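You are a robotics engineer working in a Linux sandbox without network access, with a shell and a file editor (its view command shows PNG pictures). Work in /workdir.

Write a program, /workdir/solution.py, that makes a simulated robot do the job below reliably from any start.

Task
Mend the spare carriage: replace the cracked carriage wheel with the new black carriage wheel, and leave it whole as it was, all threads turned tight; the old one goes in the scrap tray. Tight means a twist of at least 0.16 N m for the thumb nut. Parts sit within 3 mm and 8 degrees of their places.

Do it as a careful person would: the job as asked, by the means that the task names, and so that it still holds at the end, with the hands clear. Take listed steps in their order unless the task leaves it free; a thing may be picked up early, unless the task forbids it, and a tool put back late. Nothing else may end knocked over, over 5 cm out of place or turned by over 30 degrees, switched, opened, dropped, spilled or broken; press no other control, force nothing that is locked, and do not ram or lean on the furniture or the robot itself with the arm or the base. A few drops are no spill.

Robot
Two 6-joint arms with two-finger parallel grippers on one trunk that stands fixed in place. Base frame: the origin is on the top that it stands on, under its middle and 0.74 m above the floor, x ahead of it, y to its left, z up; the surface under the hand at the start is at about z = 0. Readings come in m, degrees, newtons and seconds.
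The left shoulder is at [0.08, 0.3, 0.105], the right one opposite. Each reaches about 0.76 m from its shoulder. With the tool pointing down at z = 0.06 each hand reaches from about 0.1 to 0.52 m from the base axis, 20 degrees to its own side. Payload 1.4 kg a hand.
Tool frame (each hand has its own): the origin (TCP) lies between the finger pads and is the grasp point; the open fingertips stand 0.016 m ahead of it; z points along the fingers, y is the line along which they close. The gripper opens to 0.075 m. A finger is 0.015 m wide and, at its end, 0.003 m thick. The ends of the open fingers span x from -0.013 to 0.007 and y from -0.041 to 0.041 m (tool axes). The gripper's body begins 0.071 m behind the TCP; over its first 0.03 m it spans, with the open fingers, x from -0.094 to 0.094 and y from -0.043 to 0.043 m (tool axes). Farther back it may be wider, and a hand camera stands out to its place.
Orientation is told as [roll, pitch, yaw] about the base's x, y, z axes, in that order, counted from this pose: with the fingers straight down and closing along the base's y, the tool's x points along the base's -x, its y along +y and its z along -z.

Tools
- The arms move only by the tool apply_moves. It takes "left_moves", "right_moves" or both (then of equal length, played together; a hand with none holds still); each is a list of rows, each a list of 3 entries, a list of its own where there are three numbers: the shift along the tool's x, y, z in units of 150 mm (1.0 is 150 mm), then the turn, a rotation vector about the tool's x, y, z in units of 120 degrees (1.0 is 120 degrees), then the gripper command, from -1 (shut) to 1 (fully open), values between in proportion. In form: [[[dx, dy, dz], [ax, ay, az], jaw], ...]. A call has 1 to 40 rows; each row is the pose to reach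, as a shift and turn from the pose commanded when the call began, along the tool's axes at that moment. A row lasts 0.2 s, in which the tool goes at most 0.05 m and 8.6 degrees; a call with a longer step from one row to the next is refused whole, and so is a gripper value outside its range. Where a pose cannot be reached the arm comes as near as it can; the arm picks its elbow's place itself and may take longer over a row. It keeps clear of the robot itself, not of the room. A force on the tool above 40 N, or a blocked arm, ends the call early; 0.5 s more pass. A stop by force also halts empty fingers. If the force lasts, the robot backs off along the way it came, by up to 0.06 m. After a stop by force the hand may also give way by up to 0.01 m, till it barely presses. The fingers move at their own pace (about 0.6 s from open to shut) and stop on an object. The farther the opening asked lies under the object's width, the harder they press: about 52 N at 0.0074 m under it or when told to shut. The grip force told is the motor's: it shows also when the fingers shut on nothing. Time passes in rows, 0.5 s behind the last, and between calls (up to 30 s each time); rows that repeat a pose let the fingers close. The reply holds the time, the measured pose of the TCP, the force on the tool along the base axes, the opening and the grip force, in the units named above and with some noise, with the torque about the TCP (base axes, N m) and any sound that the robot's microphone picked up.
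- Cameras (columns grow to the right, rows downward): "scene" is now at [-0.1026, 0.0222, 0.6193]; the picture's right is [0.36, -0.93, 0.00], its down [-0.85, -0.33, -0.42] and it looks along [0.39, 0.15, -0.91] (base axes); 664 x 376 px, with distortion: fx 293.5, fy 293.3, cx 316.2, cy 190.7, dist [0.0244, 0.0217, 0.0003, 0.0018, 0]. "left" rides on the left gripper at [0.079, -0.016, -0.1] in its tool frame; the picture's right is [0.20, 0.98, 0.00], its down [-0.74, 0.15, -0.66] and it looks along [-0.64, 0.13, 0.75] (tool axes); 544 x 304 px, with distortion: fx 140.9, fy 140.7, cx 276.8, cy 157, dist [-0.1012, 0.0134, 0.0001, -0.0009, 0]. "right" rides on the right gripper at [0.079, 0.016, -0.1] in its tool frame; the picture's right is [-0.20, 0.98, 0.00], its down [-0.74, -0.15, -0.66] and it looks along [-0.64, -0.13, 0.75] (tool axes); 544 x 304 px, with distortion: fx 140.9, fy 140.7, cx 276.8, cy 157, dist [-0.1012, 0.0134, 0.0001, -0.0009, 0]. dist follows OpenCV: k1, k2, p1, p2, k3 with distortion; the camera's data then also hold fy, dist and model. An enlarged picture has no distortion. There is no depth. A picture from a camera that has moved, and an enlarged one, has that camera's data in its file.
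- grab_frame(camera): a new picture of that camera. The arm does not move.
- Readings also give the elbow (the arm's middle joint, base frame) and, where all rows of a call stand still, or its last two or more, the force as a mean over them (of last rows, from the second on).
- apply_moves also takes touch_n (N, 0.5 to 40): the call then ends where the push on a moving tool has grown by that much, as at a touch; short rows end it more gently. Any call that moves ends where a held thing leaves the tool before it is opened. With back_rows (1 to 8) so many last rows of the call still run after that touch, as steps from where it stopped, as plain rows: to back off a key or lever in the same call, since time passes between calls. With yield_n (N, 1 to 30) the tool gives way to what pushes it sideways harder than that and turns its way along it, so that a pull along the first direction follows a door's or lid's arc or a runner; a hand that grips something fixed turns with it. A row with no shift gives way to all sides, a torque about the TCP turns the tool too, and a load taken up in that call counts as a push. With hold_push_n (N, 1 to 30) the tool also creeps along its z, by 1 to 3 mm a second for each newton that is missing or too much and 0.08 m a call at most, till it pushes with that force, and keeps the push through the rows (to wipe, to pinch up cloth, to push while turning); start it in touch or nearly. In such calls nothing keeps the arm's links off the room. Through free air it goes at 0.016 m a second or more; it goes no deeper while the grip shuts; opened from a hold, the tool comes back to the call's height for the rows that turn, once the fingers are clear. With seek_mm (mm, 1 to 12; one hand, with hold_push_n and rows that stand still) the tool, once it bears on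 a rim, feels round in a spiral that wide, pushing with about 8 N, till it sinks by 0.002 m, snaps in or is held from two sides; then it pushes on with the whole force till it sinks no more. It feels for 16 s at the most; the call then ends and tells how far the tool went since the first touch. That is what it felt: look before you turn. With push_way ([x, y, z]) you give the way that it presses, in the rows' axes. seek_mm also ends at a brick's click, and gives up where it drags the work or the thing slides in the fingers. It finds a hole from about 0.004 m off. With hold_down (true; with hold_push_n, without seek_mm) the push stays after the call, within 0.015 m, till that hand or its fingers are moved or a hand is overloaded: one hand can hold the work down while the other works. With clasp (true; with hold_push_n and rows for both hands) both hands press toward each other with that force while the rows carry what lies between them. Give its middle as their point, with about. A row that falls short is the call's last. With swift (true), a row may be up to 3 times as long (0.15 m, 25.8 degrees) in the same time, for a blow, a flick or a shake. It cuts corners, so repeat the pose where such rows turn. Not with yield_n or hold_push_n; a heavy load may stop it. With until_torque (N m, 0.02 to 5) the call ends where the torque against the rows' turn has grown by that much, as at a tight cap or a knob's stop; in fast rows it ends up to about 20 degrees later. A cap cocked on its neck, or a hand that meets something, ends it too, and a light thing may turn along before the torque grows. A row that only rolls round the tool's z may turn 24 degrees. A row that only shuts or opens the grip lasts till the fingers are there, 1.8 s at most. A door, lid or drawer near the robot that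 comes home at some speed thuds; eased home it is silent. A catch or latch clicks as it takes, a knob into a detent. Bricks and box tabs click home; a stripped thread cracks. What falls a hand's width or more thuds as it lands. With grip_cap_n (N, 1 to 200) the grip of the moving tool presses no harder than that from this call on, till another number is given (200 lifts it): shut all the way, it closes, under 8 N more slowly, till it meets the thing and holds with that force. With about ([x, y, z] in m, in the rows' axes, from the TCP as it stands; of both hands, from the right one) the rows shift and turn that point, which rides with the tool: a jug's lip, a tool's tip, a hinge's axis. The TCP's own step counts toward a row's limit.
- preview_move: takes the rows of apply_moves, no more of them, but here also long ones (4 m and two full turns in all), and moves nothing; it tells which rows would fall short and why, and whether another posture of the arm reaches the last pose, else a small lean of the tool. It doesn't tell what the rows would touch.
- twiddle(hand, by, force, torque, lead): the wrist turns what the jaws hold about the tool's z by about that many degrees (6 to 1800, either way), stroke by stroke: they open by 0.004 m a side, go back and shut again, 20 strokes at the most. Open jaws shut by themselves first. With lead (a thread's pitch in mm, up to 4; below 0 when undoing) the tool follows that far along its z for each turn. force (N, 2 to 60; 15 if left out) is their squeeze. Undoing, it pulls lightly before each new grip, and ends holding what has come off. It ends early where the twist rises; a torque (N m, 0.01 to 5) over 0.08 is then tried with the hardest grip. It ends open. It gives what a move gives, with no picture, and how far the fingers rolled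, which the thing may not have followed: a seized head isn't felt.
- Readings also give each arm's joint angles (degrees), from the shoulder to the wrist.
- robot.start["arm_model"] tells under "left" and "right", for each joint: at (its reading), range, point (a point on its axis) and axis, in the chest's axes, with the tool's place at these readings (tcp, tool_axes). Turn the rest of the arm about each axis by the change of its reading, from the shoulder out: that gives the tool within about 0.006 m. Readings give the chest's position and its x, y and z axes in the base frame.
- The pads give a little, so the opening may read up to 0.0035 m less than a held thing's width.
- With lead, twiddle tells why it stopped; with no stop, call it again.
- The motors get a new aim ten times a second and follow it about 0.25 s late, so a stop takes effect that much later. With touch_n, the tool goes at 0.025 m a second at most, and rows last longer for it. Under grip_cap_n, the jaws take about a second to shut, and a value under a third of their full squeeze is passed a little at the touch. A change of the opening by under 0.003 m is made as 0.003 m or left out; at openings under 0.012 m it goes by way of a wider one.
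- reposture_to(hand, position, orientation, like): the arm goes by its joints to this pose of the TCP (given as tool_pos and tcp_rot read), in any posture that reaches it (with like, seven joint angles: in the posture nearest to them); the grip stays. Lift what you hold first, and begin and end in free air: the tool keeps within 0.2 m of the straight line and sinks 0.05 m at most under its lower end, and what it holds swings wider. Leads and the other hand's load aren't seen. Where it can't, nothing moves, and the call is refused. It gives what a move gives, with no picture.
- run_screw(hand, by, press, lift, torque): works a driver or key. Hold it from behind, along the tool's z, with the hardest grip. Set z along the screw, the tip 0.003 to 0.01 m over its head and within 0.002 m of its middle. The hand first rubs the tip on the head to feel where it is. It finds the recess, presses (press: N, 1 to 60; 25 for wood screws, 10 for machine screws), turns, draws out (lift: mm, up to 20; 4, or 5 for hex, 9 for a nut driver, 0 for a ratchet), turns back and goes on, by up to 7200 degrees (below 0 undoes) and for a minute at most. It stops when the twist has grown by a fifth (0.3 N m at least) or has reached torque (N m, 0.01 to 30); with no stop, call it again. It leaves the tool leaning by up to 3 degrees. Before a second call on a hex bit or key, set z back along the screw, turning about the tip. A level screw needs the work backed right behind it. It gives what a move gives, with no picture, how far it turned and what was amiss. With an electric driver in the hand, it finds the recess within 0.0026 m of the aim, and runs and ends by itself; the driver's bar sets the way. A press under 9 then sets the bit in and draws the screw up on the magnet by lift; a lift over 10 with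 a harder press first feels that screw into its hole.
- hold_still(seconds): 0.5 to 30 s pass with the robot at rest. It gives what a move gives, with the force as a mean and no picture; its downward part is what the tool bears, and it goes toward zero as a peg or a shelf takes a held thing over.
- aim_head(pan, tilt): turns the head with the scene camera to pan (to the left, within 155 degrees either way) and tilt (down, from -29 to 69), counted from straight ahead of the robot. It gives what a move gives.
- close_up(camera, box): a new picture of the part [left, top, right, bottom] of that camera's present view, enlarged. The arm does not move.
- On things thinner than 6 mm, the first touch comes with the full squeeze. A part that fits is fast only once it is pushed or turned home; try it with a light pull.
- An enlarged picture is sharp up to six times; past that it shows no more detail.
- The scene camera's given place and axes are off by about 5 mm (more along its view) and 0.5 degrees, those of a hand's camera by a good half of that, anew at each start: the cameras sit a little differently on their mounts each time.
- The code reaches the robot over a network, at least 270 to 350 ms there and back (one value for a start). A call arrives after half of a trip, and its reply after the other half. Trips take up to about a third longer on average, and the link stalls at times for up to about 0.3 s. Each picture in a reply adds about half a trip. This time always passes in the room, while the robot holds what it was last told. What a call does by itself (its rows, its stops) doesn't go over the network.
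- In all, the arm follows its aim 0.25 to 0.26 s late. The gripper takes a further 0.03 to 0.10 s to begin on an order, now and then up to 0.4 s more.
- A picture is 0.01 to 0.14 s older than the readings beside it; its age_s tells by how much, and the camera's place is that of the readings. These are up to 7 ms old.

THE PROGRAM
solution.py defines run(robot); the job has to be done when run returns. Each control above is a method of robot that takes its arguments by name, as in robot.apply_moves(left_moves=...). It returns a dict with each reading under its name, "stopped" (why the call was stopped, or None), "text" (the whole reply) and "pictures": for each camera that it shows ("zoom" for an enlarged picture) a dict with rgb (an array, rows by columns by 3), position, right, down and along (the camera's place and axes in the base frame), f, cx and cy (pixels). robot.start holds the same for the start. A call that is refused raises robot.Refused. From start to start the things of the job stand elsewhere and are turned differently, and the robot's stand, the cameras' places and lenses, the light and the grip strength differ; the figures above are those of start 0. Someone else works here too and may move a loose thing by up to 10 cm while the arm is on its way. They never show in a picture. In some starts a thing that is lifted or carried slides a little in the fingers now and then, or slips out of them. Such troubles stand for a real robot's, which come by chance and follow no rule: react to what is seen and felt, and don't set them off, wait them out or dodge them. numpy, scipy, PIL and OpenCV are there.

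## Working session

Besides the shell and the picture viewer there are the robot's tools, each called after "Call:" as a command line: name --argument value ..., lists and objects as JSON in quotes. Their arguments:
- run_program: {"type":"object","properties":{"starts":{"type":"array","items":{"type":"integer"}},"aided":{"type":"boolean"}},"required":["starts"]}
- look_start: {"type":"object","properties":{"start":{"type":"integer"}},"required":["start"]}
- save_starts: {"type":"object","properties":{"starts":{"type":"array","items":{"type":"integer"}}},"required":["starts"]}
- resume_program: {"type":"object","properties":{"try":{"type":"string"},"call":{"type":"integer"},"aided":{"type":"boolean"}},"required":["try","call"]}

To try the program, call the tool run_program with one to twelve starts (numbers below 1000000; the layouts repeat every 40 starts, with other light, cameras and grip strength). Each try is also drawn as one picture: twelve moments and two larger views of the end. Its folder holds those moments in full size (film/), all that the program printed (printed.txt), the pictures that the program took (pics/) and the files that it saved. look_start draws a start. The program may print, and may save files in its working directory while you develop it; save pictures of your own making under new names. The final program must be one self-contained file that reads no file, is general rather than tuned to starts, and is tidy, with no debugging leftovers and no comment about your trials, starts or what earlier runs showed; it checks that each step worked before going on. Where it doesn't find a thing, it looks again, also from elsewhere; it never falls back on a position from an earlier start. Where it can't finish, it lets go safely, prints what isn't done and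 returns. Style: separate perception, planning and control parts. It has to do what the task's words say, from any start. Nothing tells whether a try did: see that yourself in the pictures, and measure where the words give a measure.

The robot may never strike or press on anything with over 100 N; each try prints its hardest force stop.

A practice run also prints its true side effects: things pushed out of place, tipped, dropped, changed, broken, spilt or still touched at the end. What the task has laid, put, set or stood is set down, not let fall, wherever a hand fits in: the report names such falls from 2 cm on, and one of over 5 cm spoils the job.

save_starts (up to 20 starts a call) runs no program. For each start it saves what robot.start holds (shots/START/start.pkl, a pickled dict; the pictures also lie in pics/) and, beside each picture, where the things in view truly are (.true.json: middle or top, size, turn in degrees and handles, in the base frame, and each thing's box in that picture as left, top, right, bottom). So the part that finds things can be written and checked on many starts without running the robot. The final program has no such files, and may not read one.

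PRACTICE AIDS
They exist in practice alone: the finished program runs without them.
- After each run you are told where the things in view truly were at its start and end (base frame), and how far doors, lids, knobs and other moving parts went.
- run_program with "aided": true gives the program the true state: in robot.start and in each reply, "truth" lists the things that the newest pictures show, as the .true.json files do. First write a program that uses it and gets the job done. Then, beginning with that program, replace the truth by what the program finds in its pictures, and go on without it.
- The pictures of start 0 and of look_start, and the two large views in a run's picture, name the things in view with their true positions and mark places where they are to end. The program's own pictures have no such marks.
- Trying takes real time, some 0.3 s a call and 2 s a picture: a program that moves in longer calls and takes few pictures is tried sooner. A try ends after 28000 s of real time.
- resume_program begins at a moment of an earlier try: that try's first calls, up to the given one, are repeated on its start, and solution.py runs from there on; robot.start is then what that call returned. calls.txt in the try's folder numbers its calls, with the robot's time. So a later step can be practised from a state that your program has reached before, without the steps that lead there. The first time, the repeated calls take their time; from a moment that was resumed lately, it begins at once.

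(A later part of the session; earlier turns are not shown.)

```bash
cd /workdir && cat src/c_fit.py src/d_scene.py src/dd_eye.py
```

```text
# ======================================================================
# Perception: fitting models to pictures
# ======================================================================

class Picture:
    """A picture with its camera. 'pose' is the camera's place as the robot reads it."""

    def __init__(self, shot):
        self.rgb = cv2.GaussianBlur(np.asarray(shot["rgb"], np.float32), (0, 0), 0.7)
        self.height, self.width = self.rgb.shape[:2]
        self.focal, self.centre = float(shot["f"]), np.array([shot["cx"], shot["cy"]], float)
        axes = np.array([shot["right"], shot["down"], shot["along"]], float).T
        self.pose = frame(Rotation.from_matrix(axes).as_matrix(), shot["position"])
        self.distortion = np.array(shot.get("dist", np.zeros(5)), float)
        self.floor = 0.06 * float(np.percentile(self.rgb, 80)) + 2.0

    def logs(self, rgb):
        return np.log(rgb + self.floor)

    def project(self, points):
        """Pixels of points given in the camera's frame."""
        flat = points[..., :2] / np.maximum(points[..., 2:], 0.01)
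        if self.distortion.any():
            squared = np.minimum((flat ** 2).sum(-1, keepdims=True), 6.0)
            flat = flat * (1 + self.distortion[0] * squared + self.distortion[1] * squared ** 2)
        return flat * self.focal + self.centre

    def rays(self, pixels):
        """Directions of pixels in the camera's frame."""
        matrix = np.array([[self.focal, 0, self.centre[0]], [0, self.focal, self.centre[1]], [0, 0, 1]])
        flat = cv2.undistortPoints(np.array(pixels, float).reshape(-1, 1, 2), matrix, self.distortion)[:, 0]
        return np.c_[flat, np.ones(len(flat))]

    def inside(self, pixels, margin=0):
        return ((pixels >= margin) & (pixels <= (self.width - 1 - margin, self.height - 1 - margin))).all(-1)

    def colours(self, pixels):
        pixels = np.asarray(pixels, np.float32)
        return cv2.remap(self.rgb, pixels[..., 0], pixels[..., 1], cv2.INTER_LINEAR, borderMode=cv2.BORDER_REPLICATE)

    def paint(self, canvas, model, values):
        """Fill the outlines of a model that is given in the camera's frame."""
        for (piece, at), value in zip(model, values):
            if len(piece.hull):
                points = moved(at, piece.hull)
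                if points[:, 2].max() > 0.02:
                    pixels = np.clip(self.project(points), -8000, 8000).round().astype(np.int32)
                    cv2.fillConvexPoly(canvas, cv2.convexHull(pixels), value)
        return canvas

    def outline(self, model):
        return self.paint(np.zeros((self.height, self.width), np.uint8), model, itertools.repeat(1))


def spread(metres, degrees):
    """How far off a guessed pose may be, along and about its own three axes."""
    return np.r_[np.broadcast_to(metres, 3), np.radians(np.broadcast_to(degrees, 3))]


class Fit:
    """Fits a model's edges to a picture. Poses lead from the model to the camera.

    'cover' is a model, in the camera's frame, of what stands in front.
    """

    def __init__(self, picture, model, guess, doubt, cover=()):
        self.picture, self.model, self.guess, self.doubt = picture, model, guess, doubt
        self.covered = picture.outline(cover)
        self.pose, self.share, self.count, self.covariance = guess, 0.0, 0, np.diag(doubt ** 2)

    def samples(self, pose, with_hidden=False):
        """The model's edge samples that show at this pose."""
        eye = inverse(pose)[:3, 3]
        rows, layers = [], []
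        for layer, (piece, at) in enumerate(self.model, 1):
            edges = piece.edges(moved(inverse(at), eye))
            rows.append(np.c_[moved(at, edges[:, :3]), edges[:, 3:6] @ at[:3, :3].T, edges[:, 6]])
            layers.append(np.full(len(edges), layer))
        rows, layers = np.vstack(rows), np.concatenate(layers)
        picture = self.picture
        canvas = picture.paint(np.zeros_like(self.covered), placed(self.model, pose), itertools.count(1))
        if not with_hidden:
            canvas[self.covered > 0] = 255
        canvas = cv2.dilate(canvas, np.ones((7, 7), np.uint8))
        points = moved(pose, rows[:, :3])
        pixels = picture.project(points)
        within = picture.inside(pixels, 3)
        u, v = np.clip(pixels, 0, (picture.width - 1, picture.height - 1)).astype(int).T
        return rows[(points[:, 2] > 0.03) & np.where(within, canvas[v, u] <= layers, with_hidden)]

    def in_picture(self, rows, pose):
        """Pixels and outward normals of edge samples."""
        pixels = self.picture.project(moved(pose, rows[:, :3]))
        along = unit(self.picture.project(moved(pose, rows[:, :3] + 1e-4 * rows[:, 3:6])) - pixels)
        return pixels, np.c_[-along[:, 1], along[:, 0]]

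    @staticmethod
    def agreement(kinds, step):
        """How well a step in log colour suits each kind of edge (1: fully)."""
        signed = np.einsum("n...c,nc->n...", step, CONTRAST_WEIGHTS[kinds])
        unsigned = np.abs(step).max(-1) / CONTRASTS["any"][1]
        return np.where((kinds == ANY).reshape((-1,) + (1,) * (signed.ndim - 1)), unsigned, signed)

    def search(self, reach, turns=(0.0,), scales=(1.0,), keep=3):
        """The best poses among those that show the model up to 'reach' pixels elsewhere."""
        picture = self.picture
        logs = cv2.GaussianBlur(picture.logs(picture.rgb), (0, 0), 1.6)
        steps = np.arange(-reach, reach + 1, 2 if reach < 50 else 3).astype(int)
        shifts = np.stack(np.meshgrid(steps, steps), -1).reshape(-1, 2)
        found = []
        for turn, scale in itertools.product(turns, scales):
            pose = frame(self.guess[:3, :3], self.guess[:3, 3] * scale) @ spin("z", turn)
            rows = self.samples(pose, with_hidden=True)
            rows = rows[::max(1, len(rows) // 130)]
            if len(rows) < 8:
                continue
            pixels, normals = self.in_picture(rows, pose)
            sides, shown = [], True
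            for offset in (-3.0 * normals, 3.0 * normals):
                spots = (pixels + offset).round().astype(int)[:, None] + shifts
                u, v = np.clip(spots[..., 0], 0, picture.width - 1), np.clip(spots[..., 1], 0, picture.height - 1)
                shown = shown & (u == spots[..., 0]) & (v == spots[..., 1]) & (self.covered[v, u] == 0)
                sides.append(logs[v, u])
            merit = np.clip(self.agreement(rows[:, 6].astype(int), sides[0] - sides[1]), -0.5, 1.0)
            score = np.where(shown, merit, 0.15).mean(0)
            for _ in range(keep):
                best = int(np.argmax(score))
                middle = pixels.mean(0)
                before, after = unit(picture.rays([middle, middle + shifts[best]]))
                found.append((score[best], from_twist(np.r_[0, 0, 0, np.cross(before, after)]) @ pose))
                score[np.abs(shifts - shifts[best]).max(1) < 9] = -9.0
        return [pose for _, pose in sorted(found, key=lambda item: -item[0])[:keep]]

    def nearest_edges(self, rows, pixels, normals, reach):
        """For each sample, how far along its normal the most likely edge lies, and its merit."""
        offsets = np.arange(-reach - 3.0, reach + 3.01, 0.5)
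        profile = self.picture.colours(pixels[:, None] + offsets[None, :, None] * normals[:, None])
        logs = self.picture.logs(profile)
        slope = np.linalg.norm(profile[:, 2:] - profile[:, :-2], axis=-1)[:, 3:-3]
        merit = self.agreement(rows[:, 6].astype(int), logs[:, :-8] - logs[:, 8:])[:, 1:-1]
        before, here, after = slope[:, :-2], slope[:, 1:-1], slope[:, 2:]
        offsets = offsets[5:-5]
        merit = np.where((here >= before) & (here > after), np.clip(merit, 0, 1.5), 0.0)
        best = np.argmax(merit * np.exp(-0.5 * (offsets / reach) ** 2), 1)
        pick = np.arange(len(rows)), best
        bend = np.minimum(before[pick] - 2 * here[pick] + after[pick], -1e-6)
        fine = np.clip(0.25 * (before[pick] - after[pick]) / bend, -0.25, 0.25)
        return offsets[best] + fine, np.minimum(merit[pick], 1.0)

    def refine(self, pose, reaches=(9, 6, 4, 3, 2)):
        """Draw the model onto the picture's edges; gives (share of edges met, their number, pose, covariance)."""
        prior, grain = np.diag(self.doubt ** -2.0), max(1.0, 0.25 * MM * self.picture.focal / max(pose[2, 3], 0.05))
        for reach in np.maximum(reaches, round(2 * grain)):
            rows = self.samples(pose)
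            if len(rows) < 10:
                return 0.0, 0, pose, np.diag(self.doubt ** 2)
            pixels, normals = self.in_picture(rows, pose)
            offsets, merit = self.nearest_edges(rows, pixels, normals, reach)
            targets = pixels + offsets[:, None] * normals
            for _ in range(4):
                points = moved(pose, rows[:, :3])
                miss = ((targets - self.picture.project(points)) * normals).sum(1)
                across = -(normals * points[:, :2]).sum(1) / points[:, 2]
                pull = (np.c_[normals, across] * (self.picture.focal / points[:, 2:])) @ pose[:3, :3]
                slopes = np.c_[pull, np.cross(rows[:, :3], pull)]
                weights = np.where(merit > 0.25, merit, 0.0) / (1 + (miss / (0.35 * reach)) ** 2) ** 2 / 1.5
                normal_matrix = slopes.T @ (weights[:, None] * slopes) + prior
                off_guess = to_twist(inverse(self.guess) @ pose)
                pose = pose @ from_twist(np.linalg.solve(normal_matrix, slopes.T @ (weights * miss) - prior @ off_guess))
        met = (merit > 0.3) & (np.abs(miss) < 1.3 * grain)
        return float(met.mean()), int(met.sum()), pose, np.linalg.inv(normal_matrix)

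    def solve(self, reach=0, turns=(0.0,), scales=(1.0,)):
        starts = [self.guess] + (self.search(reach, turns, scales) if reach else [])
        self.share, self.count, self.pose, self.covariance = max(
            (self.refine(start) for start in starts), key=lambda result: result[0] * result[1])
        return self



# ======================================================================
# Perception: the scene
# ======================================================================

def close_up(robot, camera, wide, points, margin=10, least=90, most=380):
    """An enlarged picture of the part of a camera's view that holds points (in its frame)."""
    size = np.array([wide.width, wide.height], float)
    pixels = np.clip(wide.project(points), 0, size)
    low, high = pixels.min(0) - margin, pixels.max(0) + margin
    half = np.clip(((high - low) / size).max() * size[0], least, most) * size / size[0] / 2
    middle = np.clip((low + high) / 2, half, size - half)
    box = [int(round(v)) for v in (*(middle - half), *(middle + half))]
    return Picture(robot.close_up(camera=camera, box=box)["pictures"]["zoom"])


def on_level(eye, ray, z):
    """Where a ray from the eye meets a height."""
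    return eye + ray * (z - eye[2]) / min(ray[2], -1e-6)


class Overview:
    """A picture of the table. 'body' is a model of the robot; 'seeds' are points that mostly show bare table."""

    BEFORE_THE_TRUNK = np.array([(x, y, 0.0) for x in np.arange(0.09, 0.26, 0.01) for y in np.arange(-0.18, 0.181, 0.01)])

    def __init__(self, picture, camera, body, seeds=BEFORE_THE_TRUNK):
        self.picture, self.to_camera = picture, inverse(camera)
        self.body = placed(body, self.to_camera)
        self.hidden = picture.outline(self.body) > 0
        logs = picture.logs(cv2.GaussianBlur(picture.rgb, (0, 0), 0.8))
        steep = np.hypot(*np.gradient(logs, axis=(0, 1))).max(-1)
        seeds, shown = self.pixels(seeds)
        seeds = tuple(index[shown | ~shown.any()] for index in seeds)
        table = np.median(logs[seeds], 0)
        self.tint = logs - table
        warmth = (self.tint @ (1, 0, -1)) / max(table[0] - table[2], 0.2)
        plain = (np.abs(warmth) < 0.5) & (np.abs(self.tint @ (1, -2, 1)) < 0.13) & ~self.hidden
        plain &= steep < max(0.03, 4.0 * np.median(steep[seeds]))
        self.plain = cv2.morphologyEx(plain.astype(np.uint8), cv2.MORPH_OPEN, np.ones((5, 5), np.uint8)) > 0
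        labels = cv2.connectedComponents(self.plain.astype(np.uint8), connectivity=4)[1]
        self.table = self.plain & np.isin(labels, np.flatnonzero(np.bincount(labels[seeds]) > 15))

    def pixels(self, points):
        """Row and column of points, and whether the picture shows them."""
        points = moved(self.to_camera, points)
        pixels = self.picture.project(points)
        u, v = np.clip(pixels, 0, (self.picture.width - 1, self.picture.height - 1)).round().astype(int).T
        return (v, u), self.picture.inside(pixels) & (points[:, 2] > 0.05) & ~self.hidden[v, u]

    def outline(self, model, margin=0):
        mask = self.picture.outline(placed(model, self.to_camera))
        return cv2.dilate(mask, np.ones((2 * margin + 1,) * 2, np.uint8)) > 0

    def spots(self, kind, known, most=5):
        """Places on the table where a thing of this kind may stand, the likeliest first."""
        weights, step, size, height = kind.look
        cell, corner, cells = 3 * MM, np.array([0.0, -0.75, height]), (275, 500)
        points = corner + cell * np.c_[np.indices(cells).reshape(2, -1).T, np.zeros(np.prod(cells))]
        pixels, shown = self.pixels(points)
        strange = shown & ~(self.plain | self.outline(known + TRUNK, 1))[pixels]
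        strength = np.clip((self.tint @ weights - step[0]) / (step[1] - step[0]), 0, 1)[pixels] * strange
        clutter = np.where(shown, strange, 0.5)

        def mean_between(values, inner, outer):
            steps = np.arange(-int(outer / cell), int(outer / cell) + 1) * cell
            radii = np.hypot(*np.meshgrid(steps, steps))
            ring = ((radii >= inner) & (radii <= outer)).astype(np.float32)
            return cv2.filter2D(values.reshape(cells).astype(np.float32), -1, ring / ring.sum())

        score = mean_between(strength, 0, size) * (1.05 - mean_between(clutter, 1.5 * size + 0.012, 2 * size + 0.03)) ** 2
        score = cv2.GaussianBlur(score, (0, 0), 0.3 * size / cell)
        peaks = np.flatnonzero((score == ndimage.maximum_filter(score, int(3 * size / cell))) & (score > 0.02))
        return list(points[peaks[np.argsort(-score.ravel()[peaks])][:most]] * (1, 1, 0))

    def examine(self, robot, kind, spot, known):
        """Enlarge a spot and fit the kind's model there; gives the fit and the pose on the table."""
        guess = self.to_camera @ upright(spot)
        around = circle_points(kind.radius * 1.25, kind.height / 2, np.linspace(0, 2 * np.pi, 12))
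        picture = close_up(robot, "scene", self.picture, moved(guess, around), least=self.picture.width / 6)
        reach = int(min(max(0.017, 0.4 * kind.radius) * picture.focal / guess[2, 3], 75))
        doubt = spread((0.03, 0.03, 0.006), (0.7, 0.7, 0.01 if kind.round else 8.0))
        fit = Fit(picture, kind.model, guess, doubt, self.body + placed(known, self.to_camera)).solve(reach, kind.turns)
        pose, eye = picture.pose @ fit.pose, picture.pose[:3, 3]
        return fit, upright(on_level(eye, pose[:3, 3] - eye, 0.0), heading(pose))

    def find(self, robot, kind, known, near=None):
        """The fit and pose of a thing of this kind that is not among the known things, or None."""
        spots = self.spots(kind, known)
        if near is not None:
            spots.sort(key=lambda spot: np.linalg.norm(spot - near) > 0.16)
        for spot in spots:
            fit, pose = self.examine(robot, kind, spot, known)
            if fit.share > 0.65 and fit.count >= 0.45 * len(fit.samples(fit.pose, with_hidden=True)):
                return fit, pose
        return None


def palest_post(fit):
    """The post whose wheel is the palest in a fit of the whole carriage: the cracked wheel is not black."""
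    picture, shades = fit.picture, []
    canvas = picture.paint(np.zeros_like(fit.covered), placed(fit.model, fit.pose), itertools.count(1))
    for post in POSTS:
        tyre = next(k for k, (_, at) in enumerate(fit.model, 1) if np.allclose(at[:3, 3], (*post, WHEEL_SEAT)))
        shown = cv2.erode((canvas == tyre).astype(np.uint8), np.ones((3, 3), np.uint8)) > 0
        shades.append(np.median(picture.rgb[shown].mean(1)) if shown.sum() > 10 else 0.0)
    return int(np.argmax(shades))


class Room:
    """What the overviews show of the room: where the table is free, and what stands on it.

    Where the table does not show, something is taken to stand, as tall as it may be.
    """

    CELL, CORNER, CELLS = 0.01, np.array([-0.15, -0.85, 0.0]), (111, 171, 41)

    def __init__(self, overviews, known):
        points = self.CORNER + self.CELL * np.indices(self.CELLS).reshape(3, -1).T
        clear, taken, free = (np.zeros(self.CELLS, bool) for _ in range(3))
        for view in overviews:
            pixels, shown = view.pixels(points)
            explained = view.outline(known + TRUNK, 5)
            plain = cv2.dilate(view.plain.astype(np.uint8), np.ones((5, 5), np.uint8)) > 0
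            clear |= (shown & (plain | explained)[pixels]).reshape(self.CELLS)
            free |= (shown & view.table[pixels]).reshape(self.CELLS)
            taken |= shown.reshape(self.CELLS)
        solid = taken[..., :1] & ~np.logical_or.accumulate(clear, 2)
        self.distances = self.CELL * (ndimage.distance_transform_edt(~solid) - ndimage.distance_transform_edt(solid))
        self.elbow_room = self.CELL * ndimage.distance_transform_edt(free[..., 0])

    def clearance(self, points):
        """How far points are from whatever stands in the room; below zero within it."""
        cells = np.moveaxis((points - self.CORNER) / self.CELL, -1, 0)
        return ndimage.map_coordinates(self.distances, cells, order=1, mode="nearest")

    def elbow_room_at(self, points):
        """How far the bare table reaches round points."""
        cells = np.moveaxis((points - self.CORNER)[..., :2] / self.CELL, -1, 0)
        return ndimage.map_coordinates(self.elbow_room, cells, order=1)

    def free_spots(self, radius):
        """Places on the table with that much bare table all round."""
        cells = 2 * np.argwhere(self.elbow_room[::2, ::2] > radius)
        return self.CORNER + self.CELL * np.c_[cells, np.zeros(len(cells))]


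class Part:
    """A loose thing. 'seat' is its place in the carriage's frame, 'lift' how far it stands over that.

    'place' is "carriage", "table", "tray", "hand" or "lost"; 'pose' is where it was last known to be.
    """

    def __init__(self, kind, seat=None):
        self.kind, self.seat, self.pose, self.lift, self.tight = kind, seat, None, 0.0, True
        self.place = "lost" if seat is None else "carriage"


class Bench:
    """Where the things are, as far as that is known."""

    def __init__(self):
        self.carriage, self.room, self.shunned = None, None, []
        self.tray, self.new_wheel = Part(TRAY_KIND), Part(NEW_WHEEL_KIND)
        self.nuts, self.top_plate = self.on_posts([NUT_KIND] * 3, NUT_SEAT), Part(TOP_PLATE_KIND, shift(z=TOP_PLATE_SEAT))
        self.cracked_wheel, self.spacer, self.parts = None, None, []

    @staticmethod
    def on_posts(kinds, z):
        return [Part(kind, shift(*post, z)) for kind, post in zip(kinds, POSTS)]

    def set_carriage(self, pose, cracked_post):
        wheels = self.on_posts([CRACKED_WHEEL_KIND if k == cracked_post else NEW_WHEEL_KIND for k in range(3)], WHEEL_SEAT)
        spacers = self.on_posts([SPACER_KIND] * 3, SPACER_SEAT)
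        self.carriage, self.cracked_wheel, self.spacer = pose, wheels[cracked_post], spacers[cracked_post]
        self.new_wheel.seat = self.cracked_wheel.seat
        self.parts = [self.tray, self.new_wheel, *wheels, *spacers, self.top_plate, *self.nuts]

    def pose_of(self, part):
        return self.carriage @ shift(z=part.lift) @ part.seat if part.place == "carriage" else part.pose

    def carriage_model(self, unsure=None, without=None):
        """The carriage as it is now, in its own frame; the edges of an unsure part are not to be trusted."""
        def model(part):
            faint = part is unsure or part.kind in (SPACER_KIND, CRACKED_WHEEL_KIND)
            return masked(part.kind.model) if faint else part.kind.model

        return make_carriage([(model(part), shift(z=part.lift) @ part.seat) for part in self.parts
                              if part.place == "carriage" and part is not without])

    def things(self, without=None, hollow=False):
        """A model of all that is known on the table; 'hollow' gives the tray as its walls."""
        model = placed(NEST + self.carriage_model(without=without), self.carriage) if self.parts else []
        for part in self.parts:
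            if part.place in ("table", "tray") and part is not without:
                model += placed(TRAY_WALLS if hollow and part is self.tray else part.kind.model, part.pose)
        return model


# ======================================================================
# Perception: the hand camera
# ======================================================================

class Eye:
    """Measures things with an arm's hand camera, and from them where the tool truly is."""

    GOOD = 0.6

    def __init__(self, bench, arm):
        self.bench, self.arm, self.knows_carriage = bench, arm, False

    def fit(self, model, pose, doubt, reach, turns=(0.0,), in_front=()):
        """Fit a model that is expected within 'reach' of a pose."""
        arm = self.arm
        to_camera = inverse(arm.camera)
        hull = np.vstack([moved(at, piece.hull) for piece, at in placed(model, to_camera @ pose)])
        angle = reach / np.linalg.norm(hull.mean(0))
        picture = arm.close_up(hull, max(10.0, angle * arm.wide.focal))
        cover = placed(make_hand(arm.opening), inverse(arm.mount)) + placed(in_front, to_camera)
        return Fit(picture, model, to_camera @ pose, doubt, cover).solve(min(round(angle * picture.focal), 90), turns)

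    def fit_carriage(self, load=(), unsure=None):
        """The fit of the carriage; 'load' is a model of what the hand holds."""
        searches = [(0.0, (0.0,)), (10 * MM, (0.0,)), (35 * MM, (-8.0, -4.0, 0.0, 4.0, 8.0))]
        for reach, turns in searches if self.knows_carriage else searches[2:]:
            fit = self.fit(self.bench.carriage_model(unsure), self.bench.carriage, spread(0.02, 6.0), reach, turns, load)
            if fit.share > (self.GOOD if reach else 0.8) and fit.count > 40:
                return fit
        raise Trouble("the hand camera does not show the carriage")

    def carriage(self, load=(), unsure=None):
        """Measure the carriage, which can shift a little in its nest."""
        fit = self.fit_carriage(load, unsure)
        self.arm.learn_pose(fit, self.bench.carriage, spread((0.5 * MM, 0.5 * MM, 0.0), (0.0, 0.0, 0.7)))
        pose, self.knows_carriage = self.arm.camera @ fit.pose, True
        self.bench.carriage = upright(moved(pose, TOP_PLATE_SEAT * UP) * (1, 1, 0), heading(pose))

    def height_over_carriage(self, part):
        """How high the tool is over the carriage's plate while it pulls on a part."""
        return inverse(self.arm.mount @ self.fit_carriage(unsure=part).pose)[2, 3]

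    def posts_over(self, kind, pose):
        """The ends of the posts that stand out of a part."""
        top = moved(pose, kind.model[0][0].hull)[:, 2].max()
        feet = moved(self.bench.carriage, np.c_[POSTS, np.full(3, top)])
        return [entry for foot in feet if top < POST_TOP and np.linalg.norm(foot[:2] - pose[:2, 3]) < kind.radius
                for entry in placed(make_post(POST_TOP - top), shift(*foot))]

    def part(self, kind, pose, doubt, reach=5 * MM):
        """The pose of a part that is expected near a pose, or None."""
        fit = self.fit(kind.model, pose, doubt, reach, in_front=self.posts_over(kind, pose))
        return self.arm.camera @ fit.pose if fit.share > self.GOOD and fit.count > 12 else None

    def lift_of(self, nut):
        """How far a nut stands over its seat."""
        self.carriage(unsure=nut)
        pose = self.part(NUT_KIND, self.bench.pose_of(nut), spread((0.4 * MM, 0.4 * MM, 4 * MM), (2.0, 2.0, 0.01)))
        if pose is None:
            raise Trouble("the thumb nut is not seen on its post")
        return pose[2, 3] - NUT_SEAT

    def hold_on(self, kind, hold):
        """A held part's pose in the tool's frame; it can slide along the pads and pivot between them."""
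        for doubt, reach in ((spread((3 * MM, 0.7 * MM, 3 * MM), (1.0, 3.0, 0.01 if kind.round else 1.5)), 4 * MM),
                             (spread((6 * MM, 1 * MM, 6 * MM), (2.0, 12.0, 0.01 if kind.round else 3.0)), 10 * MM)):
            pose = self.part(kind, self.arm.tool @ hold, doubt, reach)
            if pose is not None:
                return inverse(self.arm.tool) @ pose
        return hold

    def locate(self, part, load=(), near=False):
        """Measure a part that stands on the table or in the tray; False if it is not seen there."""
        kind, arm = part.kind, self.arm
        doubt = spread((0.015, 0.015, 0.004), (1.5, 1.5, 0.01 if kind.round else 6.0))
        turns = (0.0,) if kind.round or near else (-6.0, 0.0, 6.0)
        fit = self.fit(kind.model, part.pose, doubt, 8 * MM if near else 30 * MM, turns, load)
        if fit.share <= self.GOOD or fit.count <= 15:
            return near and self.locate(part, load)
        arm.learn_pose(fit, part.pose, spread((0.03, 0.03, 4 * MM if kind is TRAY_KIND else 0.5 * MM), (0.2, 0.2, 90.0)))
        pose, eye = arm.camera @ fit.pose, arm.camera[:3, 3]
        part.pose = upright(on_level(eye, pose[:3, 3] - eye, part.pose[2, 3]), heading(pose))
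        return True
```

```bash
cd /workdir && cat src/h_worker.py
```

```text
# ======================================================================
# Control: handling the parts
# ======================================================================

class Worker:
    """What one arm can do at the bench. 'part' is what it holds, 'hold' that part's pose in the tool's frame."""

    FREE_LIFT = POST_SHOULDER - NUT_SEAT
    SNUG_TWIST, TIGHT_TWIST = 0.2, 0.33
    CAREFUL, BRISK = 7.5, 16.0
    NUDGES = [(0.0, 0.0)] * 5 + [(radius * np.cos(angle), radius * np.sin(angle)) for radius in (1.2 * MM, 2.4 * MM)
                                 for angle in np.radians([0, 180, 60, 240, 120, 300])]

    def __init__(self, bench, arm, other):
        self.bench, self.arm, self.other, self.eye = bench, arm, other, Eye(bench, arm)
        self.part, self.hold = None, None

    def planner(self, part=None):
        return Planner(self.bench, self.arm, self.other, part)

    @property
    def load(self):
        return placed(self.part.kind.model, self.arm.tool @ self.hold) if self.part else []

    # ---- moving about

    def rise(self, height, pace=5 * MM):
        self.arm.glide(raised(self.arm.tool, height), pace)

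    def get_clear(self):
        """Go straight up until the fingers and what they hold are free of the posts and the table."""
        tool = self.arm.tool
        points = moved(tool, finger_points(self.arm.opening)[:6])
        if self.part is not None:
            points = np.vstack([points, moved(tool @ self.hold, self.part.kind.hull)])
        over_carriage = self.bench.parts and (np.abs(moved(inverse(self.bench.carriage), points)[:, :2]) < NEST_HALF).all(1).any()
        missing = (OVER_POSTS if over_carriage else TRAY_RIM + 10 * MM) - points[:, 2].min()
        if missing > 8 * MM:
            self.rise(missing, 5 * MM if self.part is None else 3 * MM)

    def travel(self, tool, opening=None):
        arm = self.arm
        self.get_clear()
        load = moved(self.hold, self.part.kind.hull[::3]) if self.part else ()
        postures = self.planner(self.part).route(tool, arm.opening if opening is None else opening, load)
        arm.move(arm.lead(postures), opening)

    def rest(self):
        if np.abs(self.arm.joints - self.arm.rest).max() > 5.0:
            self.travel(self.arm.tool_at(self.arm.rest), None if self.part else Arm.FULL_OPENING)

    def recover(self):
        """Note if the held part is gone, open an empty hand, and get clear."""
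        arm, part = self.arm, self.part
        if part is not None:
            arm.send([], Arm.SHUT)
            if not self.grips(part.kind):
                self.part, part.place, part.pose = None, "lost", arm.tool @ self.hold
        if self.part is None and arm.jaw == -1.0:
            arm.move([], max(arm.opening + 0.015, 0.04))
        self.get_clear()

    def look_at(self, part, near):
        """Measure where a part stands relative to the hand."""
        if part.place == "carriage":
            self.eye.carriage(unsure=part if part.kind is NUT_KIND else None)
        elif not self.eye.locate(part, self.load, near):
            part.place = "lost"
            raise Trouble(f"the {part.kind.name} is not where it was")

    def close_in(self, part, grip, yaw):
        """Bring the open fingers round a part; a round one is thought of as having that heading."""
        def goal(height=0.0):
            pose = self.bench.pose_of(part)
            return raised(upright(pose[:3, 3], yaw if part.kind.round else heading(pose)) @ grip, height)

        arm, on_post = self.arm, part.place == "carriage"
        height = rise_for(self.bench.pose_of(part), on_post)
        if on_post and not self.eye.knows_carriage:
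            self.travel(goal(height + 0.03), part.kind.opening)
            self.look_at(part, False)
        self.travel(goal(height), part.kind.opening)
        self.look_at(part, False)
        arm.glide(goal(0.6 * height))
        for _ in range(5):
            self.look_at(part, True)
            arm.settle(goal())
            if gap(arm.tool, goal())[0] < 2 * MM:
                return
        if gap(arm.tool, goal())[0] > 4 * MM:
            raise Trouble(f"the fingers do not get round the {part.kind.name}")

    # ---- taking and putting

    def grips(self, kind):
        return -4.5 * MM < self.arm.opening - kind.width < 2 * MM

    def check_hold(self):
        """Measure how the part lies in the fingers."""
        if not self.grips(self.part.kind):
            raise Trouble(f"the {self.part.kind.name} is not held properly")
        self.hold = self.eye.hold_on(self.part.kind, self.hold)

    def pull_free(self, part):
        """Pull lightly on a gripped part on its post; False if the carriage comes along with it."""
        arm = self.arm
        start, read, level = arm.tool, arm.read[2, 3], self.eye.height_over_carriage(part)
        for height in np.arange(5.0, 18.0, 3.0) * MM:
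            arm.glide(raised(start, height), 1.5 * MM)
            risen = arm.read[2, 3] - read
            if risen > 2.5 * MM:
                if self.eye.height_over_carriage(part) - level > max(1.8 * MM, 0.5 * risen):
                    return True
                if risen > 3.5 * MM:
                    break
        arm.glide(raised(start, -2 * MM), 1.5 * MM)
        return False

    def lift_off(self, part, yaw):
        """Lift a gripped part clear; False if it is still fast on its post."""
        arm, on_post = self.arm, part.place == "carriage"
        pose = self.bench.pose_of(part)
        pose = upright(pose[:3, 3], yaw if part.kind.round else heading(pose))
        hold = self.eye.hold_on(part.kind, inverse(arm.tool) @ pose)
        if on_post and not self.pull_free(part):
            return False
        self.part, self.hold, part.place = part, hold, "hand"
        arm.glide(raised(pose, rise_for(pose, on_post)) @ inverse(hold), 3 * MM if on_post else 5 * MM)
        return True

    def take(self, part, transfer):
        """Grip a part and lift it clear."""
        self.close_in(part, transfer.grip, heading(transfer.start))
        self.arm.move([], Arm.SHUT)
        if not self.grips(part.kind):
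            raise Trouble(f"the fingers did not close on the {part.kind.name}")
        if not self.lift_off(part, heading(transfer.start)):
            raise Trouble(f"the {part.kind.name} does not come off its post")

    def release(self, place):
        """Ease the press and open the fingers."""
        part, arm = self.part, self.arm
        arm.glide(arm.tool)
        pose = arm.tool @ self.hold
        arm.move([], part.kind.opening)
        self.part, part.place = None, place
        return pose

    def set_down(self, end, place):
        """Stand the held part on the table or in the tray."""
        part, arm, tray = self.part, self.arm, self.bench.tray
        self.travel(raised(end, 0.045) @ inverse(self.hold))
        self.check_hold()
        if place == "tray":
            within = inverse(tray.pose) @ end
            self.look_at(tray, False)
            end = tray.pose @ within
        aim = end @ inverse(self.hold)
        arm.glide(raised(aim, 0.03))
        arm.settle(raised(aim, 10 * MM), 8)
        for depth in np.array([3.0, 7.0, 12.0]) * MM:
            before = arm.tool[2, 3]
            arm.glide(raised(aim, -depth), 2 * MM)
            above = arm.tool[2, 3] - aim[2, 3]
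            if above < 1.5 * MM or (above < 8 * MM and before - arm.tool[2, 3] < 1.5 * MM):
                break
        if above > 8 * MM:
            self.bench.shunned += placed(part.kind.model, end)
            raise Trouble(f"something is in the way of the {part.kind.name}")
        pose = self.release(place)
        part.pose = upright((*pose[:2, 3], end[2, 3]), heading(pose))
        self.rise(0.02)
        if not self.eye.locate(part, near=True) and place == "table":
            part.place = "lost"
            raise Trouble(f"the {part.kind.name} is not seen where it was put")

    def fit_on(self, end):
        """Thread the held part onto its post and slide it down; a nut stops where the thread begins."""
        part, arm = self.part, self.arm
        end, bias = inverse(self.bench.carriage) @ end, np.zeros(3)
        floor = POST_SHOULDER if part.kind is NUT_KIND else end[2, 3]

        def aim(z, nudge=(0.0, 0.0)):
            pose = upright((*(end[:2, 3] + bias[:2] + nudge), z), heading(end) + bias[2])
            return self.bench.carriage @ pose @ inverse(self.hold)

        def measure():
            self.eye.carriage(self.load)
            self.check_hold()
            return inverse(self.bench.carriage) @ arm.tool @ self.hold

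        self.travel(aim(OVER_POSTS + (0.0 if self.eye.knows_carriage else 0.03)))
        measure()
        arm.settle(aim(POST_TOP + 6 * MM))
        level = measure()[2, 3]
        for nudge in self.NUDGES:
            arm.press(aim(min(level, POST_TOP) - 8 * MM, nudge), aim(min(level, POST_TOP) + 3 * MM, nudge))
            pose = measure()
            level = pose[2, 3]
            if floor + 2 * MM < level < POST_SHOULDER - 2.5 * MM:
                arm.glide(aim(floor + 2 * MM), 2.5 * MM)
                arm.press(aim(floor - 4 * MM), aim(floor + 2 * MM), 10)
                pose = measure()
                level = pose[2, 3]
            miss = np.r_[end[:2, 3] + nudge - pose[:2, 3], 0.0 if part.kind.round else wrapped(heading(end) - heading(pose))]
            if level < floor + 2 * MM and np.linalg.norm(end[:2, 3] - pose[:2, 3]) < 3 * MM:
                break
            bias += 0.4 * miss
        else:
            raise Trouble(f"the {part.kind.name} does not go onto its post")
        self.release("carriage")
        part.lift = floor - end[2, 3]
        self.rise(rise_for(self.bench.pose_of(part), True))
        self.eye.carriage(unsure=part)
        seat = self.bench.pose_of(part)
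        pose = self.eye.part(part.kind, seat, spread((0.5 * MM, 0.5 * MM, 4 * MM), (2.0, 2.0, 0.01 if part.kind.round else 1.0)))
        if pose is None or gap(pose, seat)[0] > 3 * MM:
            part.place, part.pose = "lost", seat
            raise Trouble(f"the {part.kind.name} is not seen in its place")

    # ---- turning the thumb nuts

    def arc(self, nut, strokes, start, end, pace, climb=0.0, press=0.0):
        """Commands that take the hand round a nut from one heading to another, up by 'climb' and bearing down by 'press'."""
        shares = np.linspace(0.0, 1.0, int(abs(end - start) / 5.0) + 2)[1:]
        foot = self.bench.pose_of(nut)[:3, 3] - press * UP
        tools = [upright(foot + share * climb * UP, start + share * (end - start)) @ strokes.grip for share in shares]
        return self.arm.lead(self.arm.paced(self.arm.postures_for(tools), pace))

    def turn(self, nut, strokes, start, end, pace, **options):
        """Grip the nut and turn it, following its thread. False if the twist ended that early."""
        arm = self.arm
        climb = np.clip(nut.lift + PITCH * (end - start) / 360.0, 0.0, self.FREE_LIFT) - nut.lift
        press = (4 * MM if end < start else 1.5 * MM) * (nut.lift > self.FREE_LIFT - 1.2 * PITCH)
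        commands = self.arc(nut, strokes, start, end, pace, climb, press)
        whole = arm.send(commands, Arm.SHUT, swift=pace > Arm.ROW_TURN, **options)
        if not self.grips(NUT_KIND) or not (whole or options):
            raise Trouble(arm.stopped or "the fingers lost the thumb nut")
        nut.lift += climb if whole else 0.0
        return whole

    def swing_back(self, nut, strokes, end):
        """Open the fingers and take them round the nut to a heading."""
        arm = self.arm
        start = strokes.middle + wrapped(heading(arm.tool @ inverse(strokes.grip)) - strokes.middle)
        commands = self.arc(nut, strokes, start, end, 1.2 * self.BRISK)
        arm.move(commands + commands[-1:], NUT_KIND.opening, swift=True)
        goal = upright(self.bench.pose_of(nut)[:3, 3], end) @ strokes.grip
        if np.linalg.norm((arm.tool - goal)[:3, 3] * (1, 1, 1.3)) > 5 * MM:
            arm.settle(goal, 8)

    def review(self, nut, bias):
        """Set the count of a nut's turns right by how high the nut is seen; 'bias' is that measure's error."""
        seen = self.eye.lift_of(nut) - bias
        trust = 0.5 if abs(seen - nut.lift) < PITCH else 1.0
        nut.lift = float(np.clip(nut.lift + trust * (seen - nut.lift), 0.0, self.FREE_LIFT))

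    def unscrew(self, nut, strokes):
        """Turn a nut off its thread and lift it away; the fingers never let go of it once it may be loose."""
        self.close_in(nut, strokes.grip, strokes.low)
        span, bias = strokes.high - strokes.low, self.eye.lift_of(nut) if nut.tight else 0.5 * MM
        for count in range(1, int(14 * 360 / span)):
            to_go = 360 * (self.FREE_LIFT - nut.lift) / PITCH
            last = to_go < 0.6 * span
            if last:
                self.turn(nut, strokes, strokes.low, strokes.high, self.CAREFUL, until_torque=self.SNUG_TWIST)
                if self.lift_off(nut, heading(self.arm.tool @ inverse(strokes.grip))):
                    return
            else:
                end = strokes.low + min(span, to_go - 0.45 * span)
                self.turn(nut, strokes, strokes.low, end, self.CAREFUL if nut.tight else self.BRISK)
            nut.tight = False
            self.swing_back(nut, strokes, strokes.low)
            if count % 4 == 0 or last or span < to_go < 2 * span:
                self.review(nut, bias)
        raise Trouble("the thumb nut does not come loose")

    def tighten(self, nut, strokes, friction):
        """Turn on in small steps until the twist, less the joints' own friction, is ample."""
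        arm, yaw = self.arm, strokes.high
        arm.move([], Arm.SHUT)
        while yaw > strokes.low + 4.0 and self.grips(NUT_KIND):
            step = 4.0 if yaw == strokes.high or arm.twist - friction < 0.5 * self.TIGHT_TWIST else 2.0
            commands = self.arc(nut, strokes, yaw, yaw - step, 2.0)
            arm.move(commands + commands[-1:] * 2)
            yaw -= step
            if arm.twist - friction >= self.TIGHT_TWIST:
                return self.grips(NUT_KIND)
        return False

    def screw_down(self, nut, strokes):
        """Turn a nut down its thread and tight; one that binds high up is backed off first."""
        self.close_in(nut, strokes.grip, strokes.high)
        span, frictions, binds = strokes.high - strokes.low, [], 0
        for count in range(1, int(16 * 360 / span)):
            brisk = count > 1 and not binds and nut.lift > 2 * PITCH
            free = self.turn(nut, strokes, strokes.high, strokes.low, self.BRISK if brisk else self.CAREFUL,
                             until_torque=self.SNUG_TWIST)
            frictions, binds = frictions + [self.arm.twist] * free, 0 if free else binds + 1
            if binds > 2 and nut.lift > 2 * PITCH:
                self.swing_back(nut, strokes, strokes.low)
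                self.turn(nut, strokes, strokes.low, strokes.high, self.CAREFUL)
            self.swing_back(nut, strokes, strokes.high)
            if count % 3 == 0 or binds:
                self.review(nut, 0.4 * MM)
            if binds and nut.lift <= 2 * PITCH:
                nut.tight = self.tighten(nut, strokes, max(np.median(frictions or [0.1]), 0.0))
                if nut.tight:
                    self.arm.move([], NUT_KIND.opening)
                    nut.lift, self.arm.in_step = 0.0, False
                    return
                self.swing_back(nut, strokes, strokes.high)
        raise Trouble("the thumb nut does not get tight")
```

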